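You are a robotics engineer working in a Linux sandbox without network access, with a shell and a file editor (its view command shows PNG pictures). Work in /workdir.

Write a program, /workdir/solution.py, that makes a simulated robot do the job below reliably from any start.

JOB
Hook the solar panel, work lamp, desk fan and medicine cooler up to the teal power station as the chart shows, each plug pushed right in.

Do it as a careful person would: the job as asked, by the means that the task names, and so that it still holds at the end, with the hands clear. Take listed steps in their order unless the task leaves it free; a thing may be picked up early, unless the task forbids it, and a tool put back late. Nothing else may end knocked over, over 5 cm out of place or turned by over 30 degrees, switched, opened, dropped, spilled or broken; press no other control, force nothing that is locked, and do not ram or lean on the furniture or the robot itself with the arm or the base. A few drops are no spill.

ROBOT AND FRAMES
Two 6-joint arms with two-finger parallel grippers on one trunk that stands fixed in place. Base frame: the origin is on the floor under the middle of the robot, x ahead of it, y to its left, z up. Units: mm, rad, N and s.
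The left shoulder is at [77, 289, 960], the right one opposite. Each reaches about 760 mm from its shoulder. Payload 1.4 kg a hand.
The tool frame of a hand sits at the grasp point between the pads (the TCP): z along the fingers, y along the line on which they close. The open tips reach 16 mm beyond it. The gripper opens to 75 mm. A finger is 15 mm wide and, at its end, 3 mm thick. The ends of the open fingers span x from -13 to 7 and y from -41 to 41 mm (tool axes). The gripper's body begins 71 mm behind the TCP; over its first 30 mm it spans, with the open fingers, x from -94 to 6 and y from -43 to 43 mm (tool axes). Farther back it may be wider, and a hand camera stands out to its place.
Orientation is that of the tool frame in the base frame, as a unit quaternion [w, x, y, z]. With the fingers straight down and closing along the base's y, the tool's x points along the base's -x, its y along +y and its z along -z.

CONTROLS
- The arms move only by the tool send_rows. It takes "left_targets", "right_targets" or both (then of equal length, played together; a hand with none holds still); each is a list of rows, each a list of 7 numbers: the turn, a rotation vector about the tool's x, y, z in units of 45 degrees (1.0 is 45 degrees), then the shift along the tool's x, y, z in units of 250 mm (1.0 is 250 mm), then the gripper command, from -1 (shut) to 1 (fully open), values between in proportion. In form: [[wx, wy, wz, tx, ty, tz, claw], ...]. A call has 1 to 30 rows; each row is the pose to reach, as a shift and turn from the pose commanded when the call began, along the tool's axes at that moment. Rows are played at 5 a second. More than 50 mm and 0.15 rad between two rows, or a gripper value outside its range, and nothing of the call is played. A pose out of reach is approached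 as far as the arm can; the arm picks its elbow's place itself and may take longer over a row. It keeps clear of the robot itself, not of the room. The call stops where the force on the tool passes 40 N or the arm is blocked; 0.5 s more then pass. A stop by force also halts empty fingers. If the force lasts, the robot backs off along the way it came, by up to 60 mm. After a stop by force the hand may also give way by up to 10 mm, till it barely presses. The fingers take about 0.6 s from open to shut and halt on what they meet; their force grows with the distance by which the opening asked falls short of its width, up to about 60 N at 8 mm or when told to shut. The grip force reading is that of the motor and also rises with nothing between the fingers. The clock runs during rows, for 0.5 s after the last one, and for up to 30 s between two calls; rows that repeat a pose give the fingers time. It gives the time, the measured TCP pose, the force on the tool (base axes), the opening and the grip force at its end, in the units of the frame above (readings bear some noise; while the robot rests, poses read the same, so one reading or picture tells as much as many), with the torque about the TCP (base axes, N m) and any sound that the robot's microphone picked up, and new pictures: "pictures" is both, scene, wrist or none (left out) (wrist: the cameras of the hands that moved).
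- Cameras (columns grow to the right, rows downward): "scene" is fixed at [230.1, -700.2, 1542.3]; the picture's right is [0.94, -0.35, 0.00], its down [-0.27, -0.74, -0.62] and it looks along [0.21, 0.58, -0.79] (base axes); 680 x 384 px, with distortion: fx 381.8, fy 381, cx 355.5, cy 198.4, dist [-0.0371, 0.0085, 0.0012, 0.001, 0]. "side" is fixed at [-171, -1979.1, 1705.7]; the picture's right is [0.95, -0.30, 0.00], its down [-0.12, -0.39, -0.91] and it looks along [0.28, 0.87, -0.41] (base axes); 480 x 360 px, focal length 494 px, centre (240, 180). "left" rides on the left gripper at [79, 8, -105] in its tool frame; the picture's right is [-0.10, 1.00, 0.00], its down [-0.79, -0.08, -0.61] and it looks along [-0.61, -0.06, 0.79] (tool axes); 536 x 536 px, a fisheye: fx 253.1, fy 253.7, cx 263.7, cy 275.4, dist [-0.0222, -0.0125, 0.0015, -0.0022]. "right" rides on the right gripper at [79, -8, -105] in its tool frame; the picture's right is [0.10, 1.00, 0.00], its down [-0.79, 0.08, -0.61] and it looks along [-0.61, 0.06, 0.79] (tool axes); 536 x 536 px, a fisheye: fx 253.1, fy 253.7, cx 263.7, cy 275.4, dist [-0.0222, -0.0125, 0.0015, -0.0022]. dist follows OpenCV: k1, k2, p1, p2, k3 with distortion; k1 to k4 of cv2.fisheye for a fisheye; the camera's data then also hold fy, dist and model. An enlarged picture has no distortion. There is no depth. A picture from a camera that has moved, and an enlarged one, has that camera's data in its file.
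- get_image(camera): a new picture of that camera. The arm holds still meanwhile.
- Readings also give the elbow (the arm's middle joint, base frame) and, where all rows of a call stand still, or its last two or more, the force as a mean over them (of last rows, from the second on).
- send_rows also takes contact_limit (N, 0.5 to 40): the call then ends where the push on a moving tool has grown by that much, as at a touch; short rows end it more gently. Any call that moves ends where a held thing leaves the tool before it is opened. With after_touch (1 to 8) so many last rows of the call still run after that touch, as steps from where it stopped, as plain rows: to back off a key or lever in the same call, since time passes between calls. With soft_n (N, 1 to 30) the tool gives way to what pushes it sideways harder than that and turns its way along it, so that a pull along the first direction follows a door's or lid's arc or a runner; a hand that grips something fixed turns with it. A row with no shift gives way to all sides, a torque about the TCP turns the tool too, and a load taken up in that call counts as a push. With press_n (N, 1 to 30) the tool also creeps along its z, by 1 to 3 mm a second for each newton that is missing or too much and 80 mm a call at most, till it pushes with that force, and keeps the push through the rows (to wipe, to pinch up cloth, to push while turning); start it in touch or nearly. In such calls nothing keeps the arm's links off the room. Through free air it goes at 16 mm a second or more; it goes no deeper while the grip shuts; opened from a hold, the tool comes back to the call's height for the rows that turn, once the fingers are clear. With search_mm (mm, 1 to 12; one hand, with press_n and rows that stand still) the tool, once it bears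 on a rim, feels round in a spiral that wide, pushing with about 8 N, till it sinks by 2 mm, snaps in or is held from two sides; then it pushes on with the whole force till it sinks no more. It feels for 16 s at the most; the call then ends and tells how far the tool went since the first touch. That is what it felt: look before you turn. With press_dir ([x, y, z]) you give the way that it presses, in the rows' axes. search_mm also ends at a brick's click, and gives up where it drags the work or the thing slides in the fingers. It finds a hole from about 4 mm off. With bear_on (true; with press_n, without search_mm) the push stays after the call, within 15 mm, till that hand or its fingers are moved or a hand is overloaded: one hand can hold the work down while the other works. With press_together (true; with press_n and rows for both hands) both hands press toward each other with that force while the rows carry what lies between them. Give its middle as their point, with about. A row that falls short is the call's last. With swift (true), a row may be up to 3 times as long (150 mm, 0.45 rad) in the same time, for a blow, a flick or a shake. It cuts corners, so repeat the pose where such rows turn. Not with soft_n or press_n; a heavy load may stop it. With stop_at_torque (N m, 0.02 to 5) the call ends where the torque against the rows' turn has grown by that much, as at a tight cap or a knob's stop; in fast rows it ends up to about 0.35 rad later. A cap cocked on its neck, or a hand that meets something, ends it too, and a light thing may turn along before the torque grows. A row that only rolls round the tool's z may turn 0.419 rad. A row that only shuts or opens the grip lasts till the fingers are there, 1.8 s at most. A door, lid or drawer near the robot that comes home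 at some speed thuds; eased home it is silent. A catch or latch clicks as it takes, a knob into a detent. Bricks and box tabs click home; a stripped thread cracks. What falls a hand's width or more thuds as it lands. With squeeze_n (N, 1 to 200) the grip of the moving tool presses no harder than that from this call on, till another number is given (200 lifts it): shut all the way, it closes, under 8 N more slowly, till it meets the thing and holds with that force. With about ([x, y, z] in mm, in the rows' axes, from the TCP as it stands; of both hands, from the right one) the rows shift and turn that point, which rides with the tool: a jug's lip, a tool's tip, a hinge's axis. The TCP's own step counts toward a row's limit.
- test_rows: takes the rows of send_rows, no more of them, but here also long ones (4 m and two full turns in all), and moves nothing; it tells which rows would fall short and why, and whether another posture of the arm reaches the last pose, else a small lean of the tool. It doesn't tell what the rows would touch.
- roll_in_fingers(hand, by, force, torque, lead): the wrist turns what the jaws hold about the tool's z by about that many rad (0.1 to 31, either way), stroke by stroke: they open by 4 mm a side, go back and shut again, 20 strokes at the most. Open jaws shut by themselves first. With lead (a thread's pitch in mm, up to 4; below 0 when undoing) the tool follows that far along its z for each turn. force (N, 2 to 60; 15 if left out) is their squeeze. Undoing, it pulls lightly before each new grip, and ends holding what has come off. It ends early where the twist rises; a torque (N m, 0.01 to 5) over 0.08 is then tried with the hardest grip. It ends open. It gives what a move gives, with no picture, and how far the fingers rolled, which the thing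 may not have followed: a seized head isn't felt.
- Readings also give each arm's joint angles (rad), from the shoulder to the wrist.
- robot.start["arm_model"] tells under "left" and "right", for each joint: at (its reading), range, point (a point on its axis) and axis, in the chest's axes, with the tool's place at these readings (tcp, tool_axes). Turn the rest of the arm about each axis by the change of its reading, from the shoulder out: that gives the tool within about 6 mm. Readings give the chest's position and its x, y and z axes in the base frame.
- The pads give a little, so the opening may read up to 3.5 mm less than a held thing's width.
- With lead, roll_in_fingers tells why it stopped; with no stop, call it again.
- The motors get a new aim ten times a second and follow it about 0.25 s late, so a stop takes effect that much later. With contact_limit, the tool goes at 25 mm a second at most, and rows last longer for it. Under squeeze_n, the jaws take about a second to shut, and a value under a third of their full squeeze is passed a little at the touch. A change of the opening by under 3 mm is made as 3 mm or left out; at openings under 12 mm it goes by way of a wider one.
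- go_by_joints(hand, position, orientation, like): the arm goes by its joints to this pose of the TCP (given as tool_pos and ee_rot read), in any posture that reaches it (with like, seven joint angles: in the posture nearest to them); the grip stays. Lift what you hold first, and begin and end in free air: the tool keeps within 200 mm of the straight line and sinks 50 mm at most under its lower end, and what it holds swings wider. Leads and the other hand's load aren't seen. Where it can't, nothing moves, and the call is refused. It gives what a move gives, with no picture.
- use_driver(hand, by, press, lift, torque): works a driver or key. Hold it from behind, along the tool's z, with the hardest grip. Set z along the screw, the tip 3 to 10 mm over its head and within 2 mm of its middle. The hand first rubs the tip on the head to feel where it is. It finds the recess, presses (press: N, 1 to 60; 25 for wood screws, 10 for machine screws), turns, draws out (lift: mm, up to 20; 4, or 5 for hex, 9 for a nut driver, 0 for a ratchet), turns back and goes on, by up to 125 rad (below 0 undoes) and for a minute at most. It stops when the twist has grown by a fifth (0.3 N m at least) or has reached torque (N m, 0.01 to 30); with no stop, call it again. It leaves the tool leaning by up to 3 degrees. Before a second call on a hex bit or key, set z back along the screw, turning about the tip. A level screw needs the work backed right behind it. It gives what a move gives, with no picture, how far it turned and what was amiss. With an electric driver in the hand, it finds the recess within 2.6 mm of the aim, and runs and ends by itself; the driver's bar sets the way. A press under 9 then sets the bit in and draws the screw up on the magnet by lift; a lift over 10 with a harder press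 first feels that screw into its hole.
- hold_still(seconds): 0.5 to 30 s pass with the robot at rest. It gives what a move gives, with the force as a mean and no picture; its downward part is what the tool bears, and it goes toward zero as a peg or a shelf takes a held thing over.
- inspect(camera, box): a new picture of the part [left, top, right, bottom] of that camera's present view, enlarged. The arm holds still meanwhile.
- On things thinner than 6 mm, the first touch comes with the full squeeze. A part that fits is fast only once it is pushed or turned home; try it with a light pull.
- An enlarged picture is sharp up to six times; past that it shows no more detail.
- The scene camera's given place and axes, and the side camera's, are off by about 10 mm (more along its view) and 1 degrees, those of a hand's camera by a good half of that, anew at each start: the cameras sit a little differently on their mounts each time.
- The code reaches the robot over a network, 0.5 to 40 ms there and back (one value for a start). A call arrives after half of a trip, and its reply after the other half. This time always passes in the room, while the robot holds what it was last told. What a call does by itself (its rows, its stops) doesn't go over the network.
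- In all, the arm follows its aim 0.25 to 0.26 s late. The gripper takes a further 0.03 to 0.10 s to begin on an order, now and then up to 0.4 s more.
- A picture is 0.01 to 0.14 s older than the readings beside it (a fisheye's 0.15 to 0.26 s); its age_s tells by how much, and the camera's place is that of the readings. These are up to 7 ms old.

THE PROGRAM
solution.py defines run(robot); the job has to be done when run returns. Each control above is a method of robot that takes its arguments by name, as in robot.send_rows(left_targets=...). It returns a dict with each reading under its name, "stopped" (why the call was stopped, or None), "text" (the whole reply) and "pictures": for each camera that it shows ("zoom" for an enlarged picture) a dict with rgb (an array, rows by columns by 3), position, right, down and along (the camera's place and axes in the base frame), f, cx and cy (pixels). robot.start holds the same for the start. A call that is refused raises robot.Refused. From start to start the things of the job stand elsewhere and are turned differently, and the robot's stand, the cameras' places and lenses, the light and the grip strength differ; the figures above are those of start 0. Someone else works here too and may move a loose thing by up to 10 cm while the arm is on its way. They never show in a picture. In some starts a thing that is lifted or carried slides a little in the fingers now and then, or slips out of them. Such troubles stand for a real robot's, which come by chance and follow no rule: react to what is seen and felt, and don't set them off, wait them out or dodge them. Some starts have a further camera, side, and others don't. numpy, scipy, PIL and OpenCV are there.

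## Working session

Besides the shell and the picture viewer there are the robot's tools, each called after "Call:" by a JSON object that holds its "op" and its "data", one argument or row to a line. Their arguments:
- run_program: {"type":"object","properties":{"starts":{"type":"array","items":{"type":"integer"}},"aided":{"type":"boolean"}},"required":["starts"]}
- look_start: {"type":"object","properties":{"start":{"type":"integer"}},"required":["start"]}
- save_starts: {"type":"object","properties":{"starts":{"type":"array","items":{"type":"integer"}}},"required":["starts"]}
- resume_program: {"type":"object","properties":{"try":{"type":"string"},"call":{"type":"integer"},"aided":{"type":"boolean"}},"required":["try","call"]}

Start 0 reads:
time_s: 0.0
left_tool_pos: [313.1, 113.0, 973.1]
left_ee_rot: [0.002, 0.003, 1.0, -0.006]
left_ft_force: [0.2, -0.1, 0.2]
left_torque: [-0.01, 0.0, 0.01]
left_finger_gap: 75.0
left_grip_force: 0.2
left_joint angles: [0.557, 0.291, 0.0, 1.517, 1.323, 1.562, 0.553]
left_elbow: [142.2, 249.0, 1213.0]
right_tool_pos: [253.0, -98.4, 1014.5]
right_ee_rot: [-0.001, -0.002, 1.0, 0.005]
right_ft_force: [0.8, -0.1, -0.8]
right_torque: [-0.01, 0.0, 0.01]
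right_finger_gap: 75.0
right_grip_force: 0.1
right_joint angles: [0.7, 0.152, 0.0, 1.525, 1.459, 1.562, 0.696]
right_elbow: [105.9, -261.0, 1221.0]
chest position: [-0.0, -0.1, 959.8]
chest axes: [[1.0, -0.0004, 0.0], [0.0004, 1.0, 0.0], [0.0, 0.0, 1.0]]
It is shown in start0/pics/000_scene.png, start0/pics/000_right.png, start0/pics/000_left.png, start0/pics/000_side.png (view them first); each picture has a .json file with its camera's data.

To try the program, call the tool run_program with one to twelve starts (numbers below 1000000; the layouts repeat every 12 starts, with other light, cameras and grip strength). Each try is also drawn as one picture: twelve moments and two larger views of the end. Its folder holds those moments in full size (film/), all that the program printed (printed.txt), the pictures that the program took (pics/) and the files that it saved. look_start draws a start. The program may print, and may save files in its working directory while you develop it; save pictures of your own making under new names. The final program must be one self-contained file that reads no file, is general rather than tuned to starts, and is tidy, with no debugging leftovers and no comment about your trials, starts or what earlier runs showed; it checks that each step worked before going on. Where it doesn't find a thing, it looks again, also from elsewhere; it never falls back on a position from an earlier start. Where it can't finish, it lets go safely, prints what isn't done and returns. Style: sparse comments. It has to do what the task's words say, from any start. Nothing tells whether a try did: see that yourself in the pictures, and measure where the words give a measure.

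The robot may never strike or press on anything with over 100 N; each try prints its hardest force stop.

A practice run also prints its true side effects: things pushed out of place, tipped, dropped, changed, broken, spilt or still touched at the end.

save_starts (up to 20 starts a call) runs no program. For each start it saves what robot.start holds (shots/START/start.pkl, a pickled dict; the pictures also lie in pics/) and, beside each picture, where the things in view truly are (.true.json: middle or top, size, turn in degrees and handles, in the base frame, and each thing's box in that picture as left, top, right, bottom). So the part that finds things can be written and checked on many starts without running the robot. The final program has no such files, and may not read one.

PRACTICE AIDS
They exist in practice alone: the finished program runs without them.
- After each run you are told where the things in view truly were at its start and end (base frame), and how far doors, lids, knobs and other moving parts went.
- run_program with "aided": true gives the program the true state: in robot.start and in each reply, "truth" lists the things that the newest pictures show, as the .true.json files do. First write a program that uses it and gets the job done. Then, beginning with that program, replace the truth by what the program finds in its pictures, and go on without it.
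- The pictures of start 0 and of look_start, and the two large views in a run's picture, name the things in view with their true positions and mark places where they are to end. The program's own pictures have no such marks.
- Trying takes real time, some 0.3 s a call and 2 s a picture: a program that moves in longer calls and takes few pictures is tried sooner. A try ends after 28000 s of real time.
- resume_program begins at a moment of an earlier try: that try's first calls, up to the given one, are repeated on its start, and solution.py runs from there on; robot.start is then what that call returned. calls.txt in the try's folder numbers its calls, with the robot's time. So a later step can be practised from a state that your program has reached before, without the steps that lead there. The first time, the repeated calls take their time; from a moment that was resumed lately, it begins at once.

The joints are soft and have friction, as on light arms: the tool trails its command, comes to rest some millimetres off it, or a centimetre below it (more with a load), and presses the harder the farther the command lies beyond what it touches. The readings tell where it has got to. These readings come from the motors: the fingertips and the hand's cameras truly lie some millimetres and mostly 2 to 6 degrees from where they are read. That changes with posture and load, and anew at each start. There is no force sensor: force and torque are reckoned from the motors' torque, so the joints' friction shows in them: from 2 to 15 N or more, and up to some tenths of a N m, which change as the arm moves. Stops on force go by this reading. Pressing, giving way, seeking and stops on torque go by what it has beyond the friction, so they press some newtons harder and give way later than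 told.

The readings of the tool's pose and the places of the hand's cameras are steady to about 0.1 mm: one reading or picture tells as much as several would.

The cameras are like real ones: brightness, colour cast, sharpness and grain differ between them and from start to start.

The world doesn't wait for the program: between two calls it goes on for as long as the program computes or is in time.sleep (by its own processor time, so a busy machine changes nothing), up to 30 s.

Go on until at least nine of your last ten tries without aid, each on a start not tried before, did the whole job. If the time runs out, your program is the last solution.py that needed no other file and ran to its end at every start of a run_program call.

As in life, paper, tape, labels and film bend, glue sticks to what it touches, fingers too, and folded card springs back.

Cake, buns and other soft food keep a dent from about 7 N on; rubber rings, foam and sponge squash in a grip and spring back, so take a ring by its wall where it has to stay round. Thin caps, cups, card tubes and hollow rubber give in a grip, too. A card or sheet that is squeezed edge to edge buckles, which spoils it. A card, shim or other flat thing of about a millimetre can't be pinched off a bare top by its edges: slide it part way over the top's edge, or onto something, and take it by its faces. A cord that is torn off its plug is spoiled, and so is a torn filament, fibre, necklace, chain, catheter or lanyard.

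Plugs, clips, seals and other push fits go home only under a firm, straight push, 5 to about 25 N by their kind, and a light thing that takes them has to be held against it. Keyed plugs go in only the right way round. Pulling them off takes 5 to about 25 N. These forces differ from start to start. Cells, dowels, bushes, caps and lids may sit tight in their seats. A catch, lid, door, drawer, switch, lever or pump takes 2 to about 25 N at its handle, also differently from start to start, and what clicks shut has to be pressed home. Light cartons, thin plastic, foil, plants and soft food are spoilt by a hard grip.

```bash
cd /workdir; ls -laR . | head -50; for f in start0/pics/*.json; do echo $f; cat $f; echo; done; nproc; free -g; python3 -V; pip list 2>/dev/null | head -50
```

```text
.:
total 16
drwxr-xr-x  4 agent agent 4096 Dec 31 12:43 .
drwxr-xr-x 22 root  root  4096 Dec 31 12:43 ..
drwxr-xr-x  2 agent agent 4096 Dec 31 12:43 pics
drwxr-xr-x  3 agent agent 4096 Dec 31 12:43 start0

./pics:
total 8
drwxr-xr-x 2 agent agent 4096 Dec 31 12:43 .
drwxr-xr-x 4 agent agent 4096 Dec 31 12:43 ..

./start0:
total 12
drwxr-xr-x 3 agent agent 4096 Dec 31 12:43 .
drwxr-xr-x 4 agent agent 4096 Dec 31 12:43 ..
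drwxr-xr-x 2 agent agent 4096 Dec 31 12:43 pics

./start0/pics:
total 1472
drwxr-xr-x 2 agent agent   4096 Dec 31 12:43 .
drwxr-xr-x 3 agent agent   4096 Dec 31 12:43 ..
-rw-r--r-- 1 agent agent    274 Jan  1  1970 000_left.json
-rw-r--r-- 1 agent agent 413142 Jan  1  1970 000_left.png
-rw-r--r-- 1 agent agent    274 Jan  1  1970 000_right.json
-rw-r--r-- 1 agent agent 358732 Jan  1  1970 000_right.png
-rw-r--r-- 1 agent agent    274 Jan  1  1970 000_scene.json
-rw-r--r-- 1 agent agent 428254 Jan  1  1970 000_scene.png
-rw-r--r-- 1 agent agent    199 Jan  1  1970 000_side.json
-rw-r--r-- 1 agent agent 275126 Jan  1  1970 000_side.png
start0/pics/000_left.json
{"position": [233.4, 123.4, 1076.9], "right": [0.1032, 0.9946, -0.013], "down": [0.7841, -0.0734, 0.6163], "along": [0.612, -0.0738, -0.7874], "f": 253.1, "cx": 263.7, "cy": 275.4, "fy": 253.7, "dist": [-0.0222, -0.0125, 0.0015, -0.0022], "model": "fisheye", "age_s": 0.249}
start0/pics/000_right.json
{"position": [173.7, -108.8, 1119.1], "right": [-0.101, 0.9949, 0.0103], "down": [0.7884, 0.0737, 0.6107], "along": [0.6068, 0.0698, -0.7917], "f": 253.1, "cx": 263.7, "cy": 275.4, "fy": 253.7, "dist": [-0.0222, -0.0125, 0.0015, -0.0022], "model": "fisheye", "age_s": 0.199}
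start0/pics/000_scene.json
{"position": [230.1, -700.2, 1542.3], "right": [0.9384, -0.3457, 0.0], "down": [-0.2721, -0.7388, -0.6165], "along": [0.2131, 0.5785, -0.7873], "f": 381.8, "cx": 355.5, "cy": 198.4, "fy": 381.0, "dist": [-0.0371, 0.0085, 0.0012, 0.001, 0], "model": "radial", "age_s": 0.042}
start0/pics/000_side.json
{"position": [-171.0, -1979.1, 1705.7], "right": [0.9534, -0.3017, 0.0], "down": [-0.1236, -0.3905, -0.9123], "along": [0.2753, 0.8697, -0.4096], "f": 494.5, "cx": 240.0, "cy": 180.0, "age_s": 0.034}
2
               total        used        free      shared  buff/cache   available
Mem:               3           0           3           0           0           3
Swap:              0           0           0
Python 3.13.15
```

View /workdir/start0/pics/000_scene.png

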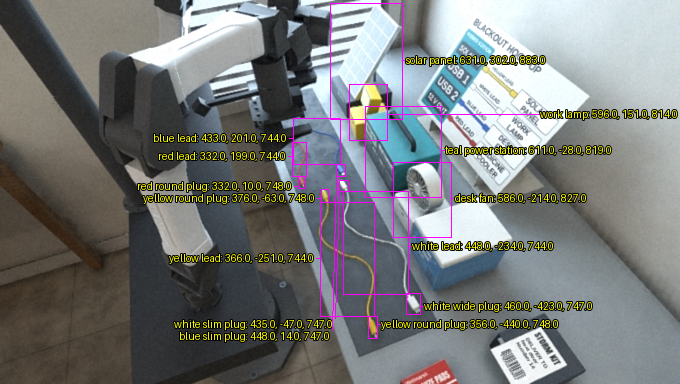

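View /workdir/start0/pics/000_right.png

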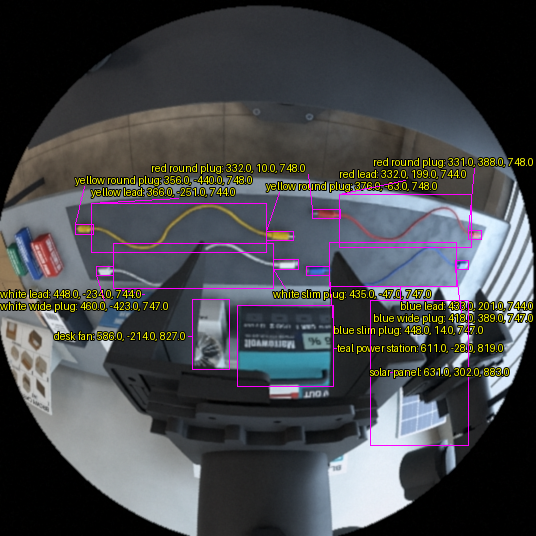

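View /workdir/start0/pics/000_left.png

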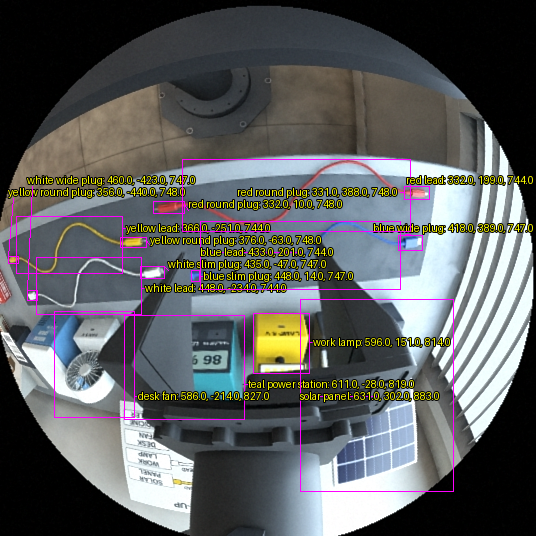

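View /workdir/start0/pics/000_side.png

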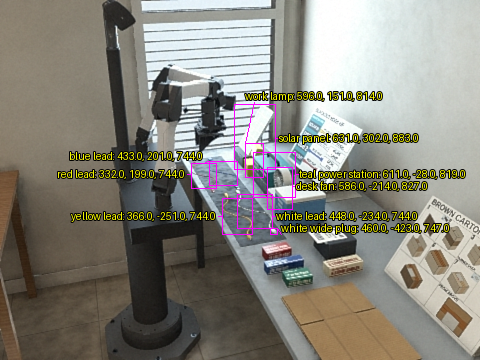

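Call:
{"op": "save_starts", "data": {
  "starts": [0,1,2,3,4,5,6,7,8,9,10,11,12,13,14,15,16,17,18,19]
}}

```text
shots/0: start.pkl, pics/000_scene.true.json, pics/000_right.true.json, pics/000_left.true.json, pics/000_side.true.json
shots/1: start.pkl, pics/000_scene.true.json, pics/000_right.true.json, pics/000_left.true.json, pics/000_side.true.json
shots/2: start.pkl, pics/000_scene.true.json, pics/000_right.true.json, pics/000_left.true.json, pics/000_side.true.json
shots/3: start.pkl, pics/000_scene.true.json, pics/000_right.true.json, pics/000_left.true.json, pics/000_side.true.json
shots/4: start.pkl, pics/000_scene.true.json, pics/000_right.true.json, pics/000_left.true.json, pics/000_side.true.json
shots/5: start.pkl, pics/000_scene.true.json, pics/000_right.true.json, pics/000_left.true.json, pics/000_side.true.json
shots/6: start.pkl, pics/000_scene.true.json, pics/000_right.true.json, pics/000_left.true.json, pics/000_side.true.json
shots/7: start.pkl, pics/000_scene.true.json, pics/000_right.true.json, pics/000_left.true.json, pics/000_side.true.json
shots/8: start.pkl, pics/000_scene.true.json, pics/000_right.true.json, pics/000_left.true.json, pics/000_side.true.json
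shots/9: start.pkl, pics/000_scene.true.json, pics/000_right.true.json, pics/000_left.true.json, pics/000_side.true.json
shots/10: start.pkl, pics/000_scene.true.json, pics/000_right.true.json, pics/000_left.true.json, pics/000_side.true.json
shots/11: start.pkl, pics/000_scene.true.json, pics/000_right.true.json, pics/000_left.true.json, pics/000_side.true.json
shots/12: start.pkl, pics/000_scene.true.json, pics/000_right.true.json, pics/000_left.true.json, pics/000_side.true.json
shots/13: start.pkl, pics/000_scene.true.json, pics/000_right.true.json, pics/000_left.true.json, pics/000_side.true.json
shots/14: start.pkl, pics/000_scene.true.json, pics/000_right.true.json, pics/000_left.true.json, pics/000_side.true.json
shots/15: start.pkl, pics/000_scene.true.json, pics/000_right.true.json, pics/000_left.true.json, pics/000_side.true.json
shots/16: start.pkl, pics/000_scene.true.json, pics/000_right.true.json, pics/000_left.true.json, pics/000_side.true.json
shots/17: start.pkl, pics/000_scene.true.json, pics/000_right.true.json, pics/000_left.true.json, pics/000_side.true.json
shots/18: start.pkl, pics/000_scene.true.json, pics/000_right.true.json, pics/000_left.true.json, pics/000_side.true.json
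shots/19: start.pkl, pics/000_scene.true.json, pics/000_right.true.json, pics/000_left.true.json, pics/000_side.true.json
```

```bash
cd /workdir; mkdir -p v; cat > mont.py <<'E'
import cv2,numpy as np,sys
def mont(files,out,cols=2,scale=1.0):
    ims=[cv2.imread(f) if isinstance(f,str) else f for f in files]
    ims=[cv2.resize(i,None,fx=scale,fy=scale,interpolation=cv2.INTER_AREA if scale<1 else cv2.INTER_CUBIC) for i in ims]
    h=max(i.shape[0] for i in ims);w=max(i.shape[1] for i in ims)
    rows=(len(ims)+cols-1)//cols
    M=np.zeros((rows*h,cols*w,3),np.uint8)
    for k,i in enumerate(ims):
        M[k//cols*h:k//cols*h+i.shape[0],k%cols*w:k%cols*w+i.shape[1]]=i
    cv2.imwrite(out,M)
if __name__=='__main__':
    mont(sys.argv[4:],sys.argv[1],int(sys.argv[2]),float(sys.argv[3]))
E
python3 mont.py v/a.png 2 1.3 shots/{0,1,2,3,4,5}/pics/000_scene.png; python3 mont.py v/b.png 2 1.3 shots/{6,7,8,9,10,11}/pics/000_scene.png
python3 - <<'E'
import json,glob,pickle
for s in range(20):
    T={}
    for f in sorted(glob.glob(f'shots/{s}/pics/*.true.json')):
        for t in json.load(open(f))['things']:
            T[(t['name'],tuple(t['centre']))]=t
    d=pickle.load(open(f'shots/{s}/start.pkl','rb'))
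    print('---',s,d['left_tool_pos'],d['right_tool_pos'],d['chest position'],d['pictures']['scene']['position'],d['pictures']['scene']['f'],d['pictures']['scene']['rgb'].shape,d['pictures']['left']['f'],d['pictures']['left']['rgb'].shape,list(d['pictures']))
    if s<13:
      for k in sorted(T):
        t=T[k]
        if 'lead' in k[0]: continue
        print('  ',k[0],t['centre'],t.get('size') if 'plug' not in k[0] else '',t.get('yaw'),t.get('foot_top_z'), {a:b for a,b in t.items() if a not in ('name','centre','size','yaw','tilt','foot_top_z','box')})
E
```

```text
--- 0 [313.1, 113.0, 973.1] [253.0, -98.4, 1014.5] [-0.0, -0.1, 959.8] [ 230.1 -700.2 1542.3] 381.8 (384, 680, 3) 253.1 (536, 536, 3) ['scene', 'right', 'left', 'side']
   blue slim plug [448.0, 14.0, 747.0]  -176.0 [742.0, 753.0] {}
   blue wide plug [418.0, 389.0, 747.0]  5.0 [742.0, 753.0] {}
   desk fan [586.0, -214.0, 827.0] [110.0, 110.0, 174.0] -89.0 [740.0, 914.0] {}
   red round plug [331.0, 388.0, 748.0]  0.0 [742.0, 755.0] {}
   red round plug [332.0, 10.0, 748.0]  -180.0 [742.0, 755.0] {}
   solar panel [631.0, 302.0, 883.0] [160.0, 172.0, 285.0] -90.0 [740.0, 1025.0] {}
   teal power station [611.0, -28.0, 819.0] [210.0, 130.0, 158.0] -91.0 [740.0, 898.0] {}
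   white slim plug [435.0, -47.0, 747.0]  4.0 [742.0, 753.0] {}
   white wide plug [460.0, -423.0, 747.0]  -176.0 [742.0, 753.0] {}
   work lamp [596.0, 151.0, 814.0] [86.0, 110.0, 147.0] -98.0 [740.0, 887.0] {}
   yellow round plug [356.0, -440.0, 748.0]  177.0 [742.0, 755.0] {}
   yellow round plug [376.0, -63.0, 748.0]  -3.0 [742.0, 755.0] {}
--- 1 [307.1, 129.5, 979.3] [309.0, -125.4, 951.7] [0.1, -0.1, 960.0] [ 114.6 -967.9 1741.6] 516.1 (384, 680, 3) 253.1 (536, 536, 3) ['scene', 'right', 'left', 'side']
   blue slim plug [424.0, 11.0, 747.0]  -179.0 [742.0, 753.0] {}
   blue wide plug [418.0, 387.0, 747.0]  1.0 [742.0, 753.0] {}
   desk fan [592.0, -212.0, 827.0] [110.0, 110.0, 174.0] -86.0 [740.0, 914.0] {}
   medicine cooler [598.0, -370.0, 804.0] [125.0, 170.0, 128.0] -92.0 [740.0, 868.0] {}
   red round plug [350.0, 7.0, 748.0]  179.0 [742.0, 755.0] {}
   red round plug [355.0, 385.0, 748.0]  -1.0 [742.0, 755.0] {}
   teal power station [579.0, -30.0, 819.0] [210.0, 130.0, 158.0] -90.0 [740.0, 898.0] {}
   white slim plug [428.0, -56.0, 747.0]  -1.0 [742.0, 753.0] {}
   white wide plug [422.0, -432.0, 747.0]  179.0 [742.0, 753.0] {}
   work lamp [613.0, 138.0, 814.0] [86.0, 110.0, 147.0] -90.0 [740.0, 887.0] {}
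   yellow round plug [349.0, -441.0, 748.0]  180.0 [742.0, 755.0] {}
   yellow round plug [351.0, -63.0, 748.0]  0.0 [742.0, 755.0] {}
--- 2 [316.8, 101.5, 951.9] [303.1, -136.1, 1011.2] [-0.1, -0.0, 959.9] [ -104.  -1021.   1546.6] 516.1 (384, 680, 3) 253.1 (536, 536, 3) ['scene', 'right', 'left', 'side']
   blue slim plug [409.0, 18.0, 747.0]  179.0 [742.0, 753.0] {}
   blue wide plug [417.0, 395.0, 747.0]  -1.0 [742.0, 753.0] {}
   desk fan [570.0, -210.0, 827.0] [110.0, 110.0, 174.0] -90.0 [740.0, 914.0] {}
   red round plug [402.0, -58.0, 748.0]  173.0 [741.0, 756.0] {}
   red round plug [450.0, 317.0, 748.0]  -7.0 [742.0, 755.0] {}
   solar panel [639.0, 307.0, 883.0] [160.0, 172.0, 285.0] -89.0 [740.0, 1025.0] {}
   teal power station [601.0, -24.0, 819.0] [210.0, 130.0, 158.0] -96.0 [740.0, 898.0] {}
   white slim plug [457.0, 14.0, 747.0]  2.0 [742.0, 753.0] {}
   white wide plug [468.0, -362.0, 747.0]  -178.0 [742.0, 753.0] {}
   work lamp [621.0, 163.0, 814.0] [86.0, 110.0, 147.0] -90.0 [740.0, 887.0] {}
   yellow round plug [337.0, -34.0, 748.0]  3.0 [742.0, 755.0] {}
   yellow round plug [355.0, -412.0, 748.0]  -177.0 [742.0, 755.0] {}
--- 3 [263.1, 68.4, 1012.5] [349.5, -237.9, 951.6] [0.1, 0.1, 960.1] [  28.  -733.7 1453. ] 380.5 (384, 680, 3) 253.1 (536, 536, 3) ['scene', 'right', 'left', 'side']
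   blue slim plug [452.0, -47.0, 747.0]  -178.0 [742.0, 753.0] {}
   blue wide plug [439.0, 330.0, 747.0]  2.0 [742.0, 753.0] {}
   desk fan [579.0, -260.0, 827.0] [110.0, 110.0, 174.0] -89.0 [740.0, 914.0] {}
   medicine cooler [603.0, -412.0, 804.0] [125.0, 170.0, 128.0] -96.0 [740.0, 868.0] {}
   red round plug [341.0, -46.0, 748.0]  177.0 [742.0, 755.0] {}
   red round plug [359.0, 332.0, 748.0]  -3.0 [742.0, 755.0] {}
   teal power station [599.0, -74.0, 819.0] [210.0, 130.0, 158.0] -95.0 [740.0, 898.0] {}
   white slim plug [438.0, -114.0, 747.0]  2.0 [742.0, 753.0] {}
   white wide plug [449.0, -490.0, 747.0]  -178.0 [742.0, 753.0] {}
   work lamp [570.0, 103.0, 814.0] [86.0, 110.0, 147.0] -90.0 [740.0, 887.0] {}
   yellow round plug [353.0, -473.0, 748.0]  172.0 [742.0, 755.0] {}
   yellow round plug [402.0, -98.0, 748.0]  -7.0 [742.0, 755.0] {}
--- 4 [313.8, 119.6, 998.5] [333.7, -210.0, 972.4] [-0.1, -0.2, 960.1] [ 2.2400e+01 -4.0000e-01  1.4714e+03] 296.7 (384, 680, 3) 253.1 (536, 536, 3) ['scene', 'right', 'left', 'side']
   blue slim plug [347.0, -94.0, 747.0]  179.0 [742.0, 753.0] {}
   blue wide plug [340.0, 284.0, 747.0]  1.0 [742.0, 753.0] {}
   desk fan [560.0, -202.0, 827.0] [110.0, 110.0, 174.0] -98.0 [740.0, 914.0] {}
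   medicine cooler [584.0, -356.0, 804.0] [125.0, 170.0, 128.0] -93.0 [740.0, 868.0] {}
   red round plug [349.0, -8.0, 748.0]  165.0 [741.0, 756.0] {}
   red round plug [405.0, 354.0, 748.0]  -8.0 [742.0, 755.0] {}
   teal power station [542.0, -14.0, 819.0] [210.0, 130.0, 158.0] -88.0 [740.0, 898.0] {}
   white slim plug [395.0, -65.0, 747.0]  -6.0 [742.0, 753.0] {}
   white wide plug [374.0, -438.0, 747.0]  177.0 [742.0, 753.0] {}
   work lamp [533.0, 157.0, 814.0] [86.0, 110.0, 147.0] -88.0 [740.0, 887.0] {}
   yellow round plug [381.0, -349.0, 748.0]  179.0 [741.0, 756.0] {}
   yellow round plug [410.0, 29.0, 748.0]  -5.0 [741.0, 756.0] {}
--- 5 [269.4, 41.0, 983.8] [328.6, -263.7, 951.9] [0.1, -0.0, 959.9] [ 179.3 -112.5 2182.8] 516.1 (384, 680, 3) 253.1 (536, 536, 3) ['scene', 'right', 'left', 'side']
   blue slim plug [424.0, -59.0, 747.0]  180.0 [742.0, 753.0] {}
   blue wide plug [424.0, 318.0, 747.0]  0.0 [742.0, 753.0] {}
   desk fan [579.0, -262.0, 827.0] [110.0, 110.0, 174.0] -91.0 [740.0, 914.0] {}
   medicine cooler [615.0, -415.0, 804.0] [125.0, 170.0, 128.0] -91.0 [740.0, 868.0] {}
   red round plug [338.0, 326.0, 748.0]  8.0 [742.0, 755.0] {}
   red round plug [392.0, -48.0, 748.0]  -172.0 [742.0, 755.0] {}
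   teal power station [579.0, -78.0, 819.0] [210.0, 130.0, 158.0] -88.0 [740.0, 898.0] {}
   white slim plug [459.0, -55.0, 747.0]  -7.0 [742.0, 753.0] {}
   white wide plug [415.0, -429.0, 747.0]  173.0 [742.0, 753.0] {}
   work lamp [585.0, 94.0, 814.0] [86.0, 110.0, 147.0] -94.0 [740.0, 887.0] {}
   yellow round plug [352.0, -490.0, 748.0]  177.0 [742.0, 755.0] {}
   yellow round plug [370.0, -112.0, 748.0]  -3.0 [742.0, 755.0] {}
--- 6 [271.2, 34.1, 952.0] [289.8, -265.9, 976.9] [-0.1, -0.1, 960.0] [ 142.7   92.9 2156.6] 516.1 (384, 680, 3) 253.1 (536, 536, 3) ['scene', 'right', 'left', 'side']
   blue slim plug [445.0, -89.0, 747.0]  -177.0 [742.0, 753.0] {}
   blue wide plug [426.0, 287.0, 747.0]  3.0 [742.0, 753.0] {}
   desk fan [611.0, -307.0, 827.0] [110.0, 110.0, 174.0] -93.0 [740.0, 914.0] {}
   red round plug [335.0, -91.0, 748.0]  180.0 [742.0, 755.0] {}
   red round plug [338.0, 287.0, 748.0]  0.0 [742.0, 755.0] {}
   solar panel [605.0, 201.0, 883.0] [160.0, 172.0, 285.0] -84.0 [740.0, 1025.0] {}
   teal power station [580.0, -125.0, 819.0] [210.0, 130.0, 158.0] -90.0 [740.0, 898.0] {}
   white slim plug [468.0, -163.0, 747.0]  -2.0 [742.0, 753.0] {}
   white wide plug [454.0, -540.0, 747.0]  178.0 [742.0, 753.0] {}
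   work lamp [585.0, 45.0, 814.0] [86.0, 110.0, 147.0] -96.0 [740.0, 887.0] {}
   yellow round plug [389.0, -164.0, 748.0]  1.0 [742.0, 755.0] {}
   yellow round plug [394.0, -543.0, 748.0]  -179.0 [742.0, 755.0] {}
--- 7 [272.3, 31.1, 952.2] [342.3, -348.6, 951.1] [-0.1, -0.0, 960.2] [  60.8 -758.7 1534.6] 366.6 (384, 680, 3) 253.1 (536, 536, 3) ['scene', 'right', 'left', 'side']
   blue slim plug [370.0, -96.0, 747.0]  -179.0 [742.0, 753.0] {}
   blue wide plug [363.0, 280.0, 747.0]  1.0 [742.0, 753.0] {}
   desk fan [520.0, -310.0, 827.0] [110.0, 110.0, 174.0] -90.0 [740.0, 914.0] {}
   medicine cooler [580.0, -457.0, 804.0] [125.0, 170.0, 128.0] -83.0 [740.0, 868.0] {}
   red round plug [302.0, 247.0, 748.0]  5.0 [742.0, 755.0] {}
   red round plug [336.0, -130.0, 748.0]  -175.0 [742.0, 755.0] {}
   teal power station [550.0, -130.0, 819.0] [210.0, 130.0, 158.0] -88.0 [740.0, 898.0] {}
   white slim plug [410.0, -143.0, 747.0]  -2.0 [742.0, 753.0] {}
   white wide plug [395.0, -519.0, 747.0]  178.0 [742.0, 753.0] {}
   work lamp [520.0, 53.0, 814.0] [86.0, 110.0, 147.0] -90.0 [740.0, 887.0] {}
   yellow round plug [302.0, -546.0, 748.0]  180.0 [742.0, 755.0] {}
   yellow round plug [304.0, -167.0, 748.0]  0.0 [742.0, 755.0] {}
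--- 8 [310.0, 121.2, 952.4] [332.4, -211.9, 951.6] [-0.0, 0.1, 960.0] [ -501.5 -1211.2  1733.9] 516.1 (384, 680, 3) 253.1 (536, 536, 3) ['scene', 'right', 'left', 'side']
   blue slim plug [364.0, 16.0, 747.0]  177.0 [742.0, 753.0] {}
   blue wide plug [383.0, 392.0, 747.0]  -3.0 [742.0, 753.0] {}
   desk fan [569.0, -222.0, 827.0] [110.0, 110.0, 174.0] -98.0 [740.0, 914.0] {}
   medicine cooler [578.0, -374.0, 804.0] [125.0, 170.0, 128.0] -95.0 [740.0, 868.0] {}
   red round plug [290.0, 0.0, 748.0]  179.0 [742.0, 755.0] {}
   red round plug [294.0, 378.0, 748.0]  -1.0 [742.0, 755.0] {}
   teal power station [527.0, -31.0, 819.0] [210.0, 130.0, 158.0] -88.0 [740.0, 898.0] {}
   white slim plug [398.0, -43.0, 747.0]  -2.0 [742.0, 753.0] {}
   white wide plug [387.0, -419.0, 747.0]  178.0 [742.0, 753.0] {}
   work lamp [540.0, 145.0, 814.0] [86.0, 110.0, 147.0] -91.0 [740.0, 887.0] {}
   yellow round plug [289.0, -65.0, 748.0]  8.0 [742.0, 755.0] {}
   yellow round plug [339.0, -440.0, 748.0]  -172.0 [742.0, 755.0] {}
--- 9 [268.8, 53.1, 951.6] [290.3, -266.8, 950.7] [0.0, 0.2, 959.9] [   72.9 -1181.1  1568.8] 516.1 (384, 680, 3) 253.1 (536, 536, 3) ['scene', 'right', 'left', 'side']
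   blue slim plug [464.0, -86.0, 747.0]  179.0 [742.0, 753.0] {}
   blue wide plug [468.0, 291.0, 747.0]  -1.0 [742.0, 753.0] {}
   desk fan [564.0, -309.0, 827.0] [110.0, 110.0, 174.0] -89.0 [740.0, 914.0] {}
   medicine cooler [600.0, -453.0, 804.0] [125.0, 170.0, 128.0] -90.0 [740.0, 868.0] {}
   red round plug [380.0, 291.0, 748.0]  2.0 [742.0, 755.0] {}
   red round plug [393.0, -87.0, 748.0]  -178.0 [742.0, 755.0] {}
   teal power station [616.0, -126.0, 819.0] [210.0, 130.0, 158.0] -90.0 [740.0, 898.0] {}
   white slim plug [411.0, -156.0, 747.0]  1.0 [742.0, 753.0] {}
   white wide plug [417.0, -533.0, 747.0]  -179.0 [742.0, 753.0] {}
   work lamp [607.0, 52.0, 814.0] [86.0, 110.0, 147.0] -95.0 [740.0, 887.0] {}
   yellow round plug [345.0, -158.0, 748.0]  1.0 [742.0, 755.0] {}
   yellow round plug [350.0, -537.0, 748.0]  -179.0 [742.0, 755.0] {}
--- 10 [303.6, 137.5, 972.7] [321.2, -88.4, 951.9] [-0.0, -0.2, 960.1] [ 187.  -659.2 1516.3] 389.9 (384, 680, 3) 253.1 (536, 536, 3) ['scene', 'right', 'left', 'side']
   blue slim plug [438.0, 60.0, 747.0]  177.0 [742.0, 753.0] {}
   blue wide plug [459.0, 436.0, 747.0]  -3.0 [742.0, 753.0] {}
   desk fan [586.0, -154.0, 827.0] [110.0, 110.0, 174.0] -88.0 [740.0, 914.0] {}
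   medicine cooler [611.0, -310.0, 804.0] [125.0, 170.0, 128.0] -91.0 [740.0, 868.0] {}
   red round plug [355.0, 383.0, 748.0]  4.0 [742.0, 755.0] {}
   red round plug [381.0, 5.0, 748.0]  -176.0 [742.0, 755.0] {}
   teal power station [588.0, 32.0, 819.0] [210.0, 130.0, 158.0] -86.0 [740.0, 898.0] {}
   white slim plug [439.0, -1.0, 747.0]  3.0 [742.0, 753.0] {}
   white wide plug [460.0, -377.0, 747.0]  -177.0 [742.0, 753.0] {}
   work lamp [570.0, 203.0, 814.0] [86.0, 110.0, 147.0] -90.0 [740.0, 887.0] {}
   yellow round plug [337.0, 12.0, 748.0]  3.0 [742.0, 755.0] {}
   yellow round plug [355.0, -366.0, 748.0]  -177.0 [742.0, 755.0] {}
--- 11 [271.6, 10.0, 953.7] [356.6, -304.6, 951.5] [-0.0, -0.1, 960.1] [ -252.1 -1014.8  1613. ] 516.1 (384, 680, 3) 253.1 (536, 536, 3) ['scene', 'right', 'left', 'side']
   blue slim plug [362.0, -98.0, 747.0]  179.0 [742.0, 753.0] {}
   blue wide plug [371.0, 279.0, 747.0]  -1.0 [742.0, 753.0] {}
   desk fan [520.0, -310.0, 827.0] [110.0, 110.0, 174.0] -90.0 [740.0, 914.0] {}
   medicine cooler [556.0, -454.0, 804.0] [125.0, 170.0, 128.0] -95.0 [740.0, 868.0] {}
   red round plug [327.0, 286.0, 748.0]  0.0 [742.0, 755.0] {}
   red round plug [330.0, -92.0, 748.0]  -180.0 [742.0, 755.0] {}
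   teal power station [530.0, -125.0, 819.0] [210.0, 130.0, 158.0] -90.0 [740.0, 898.0] {}
   white slim plug [405.0, -144.0, 747.0]  -3.0 [742.0, 753.0] {}
   white wide plug [384.0, -520.0, 747.0]  177.0 [742.0, 753.0] {}
   work lamp [520.0, 53.0, 814.0] [86.0, 110.0, 147.0] -90.0 [740.0, 887.0] {}
   yellow round plug [285.0, -539.0, 748.0]  171.0 [742.0, 755.0] {}
   yellow round plug [346.0, -166.0, 748.0]  -9.0 [742.0, 755.0] {}
--- 12 [362.8, 158.2, 952.8] [335.9, -205.1, 951.4] [0.1, -0.1, 960.0] [ 492.1   27.5 1857.1] 374.8 (384, 680, 3) 253.1 (536, 536, 3) ['scene', 'right', 'left', 'side']
   blue slim plug [448.0, 14.0, 747.0]  -176.0 [742.0, 753.0] {}
   blue wide plug [418.0, 389.0, 747.0]  5.0 [742.0, 753.0] {}
   desk fan [586.0, -214.0, 827.0] [110.0, 110.0, 174.0] -89.0 [740.0, 914.0] {}
   medicine cooler [600.0, -353.0, 804.0] [125.0, 170.0, 128.0] -90.0 [740.0, 868.0] {}
   red round plug [331.0, 388.0, 748.0]  0.0 [742.0, 755.0] {}
   red round plug [332.0, 10.0, 748.0]  -180.0 [742.0, 755.0] {}
   solar panel [631.0, 302.0, 883.0] [160.0, 172.0, 285.0] -90.0 [740.0, 1025.0] {}
   white slim plug [435.0, -47.0, 747.0]  4.0 [742.0, 753.0] {}
   white wide plug [460.0, -423.0, 747.0]  -176.0 [742.0, 753.0] {}
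   work lamp [596.0, 151.0, 814.0] [86.0, 110.0, 147.0] -98.0 [740.0, 887.0] {}
   yellow round plug [356.0, -440.0, 748.0]  177.0 [742.0, 755.0] {}
   yellow round plug [376.0, -63.0, 748.0]  -3.0 [742.0, 755.0] {}
--- 13 [263.7, 72.4, 978.2] [368.9, -211.9, 951.4] [0.0, 0.0, 960.0] [-278.6 -874.8 1596.5] 516.1 (384, 680, 3) 253.1 (536, 536, 3) ['scene', 'right', 'left', 'side']
--- 14 [315.8, 112.3, 951.4] [341.6, -195.9, 951.1] [0.1, -0.1, 959.9] [ 111.9 -435.5 2099. ] 509.2 (384, 680, 3) 253.1 (536, 536, 3) ['scene', 'right', 'left', 'side']
--- 15 [324.3, 76.6, 952.7] [312.7, -239.9, 1017.8] [0.0, -0.0, 959.9] [ 217.7  188.  1795.2] 413.0 (384, 680, 3) 253.1 (536, 536, 3) ['scene', 'right', 'left', 'side']
--- 16 [266.9, 65.3, 981.5] [284.9, -172.8, 1023.5] [-0.2, -0.2, 960.1] [ 276.1 -738.8 1523.5] 382.9 (384, 680, 3) 253.1 (536, 536, 3) ['scene', 'right', 'left', 'side']
--- 17 [266.2, 57.7, 976.0] [331.2, -213.7, 951.5] [-0.1, 0.0, 960.1] [ -562.4 -1132.1  1786.4] 516.1 (384, 680, 3) 253.1 (536, 536, 3) ['scene', 'right', 'left', 'side']
--- 18 [273.8, 7.8, 952.4] [355.7, -310.5, 951.3] [-0.0, 0.1, 960.0] [ 303.1 -182.  1848.2] 416.0 (384, 680, 3) 253.1 (536, 536, 3) ['scene', 'right', 'left', 'side']
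--- 19 [271.4, 38.3, 952.6] [373.6, -295.1, 951.3] [-0.1, -0.2, 960.1] [  14.7   -9.3 1466.1] 251.9 (384, 680, 3) 253.1 (536, 536, 3) ['scene', 'right', 'left', 'side']
```

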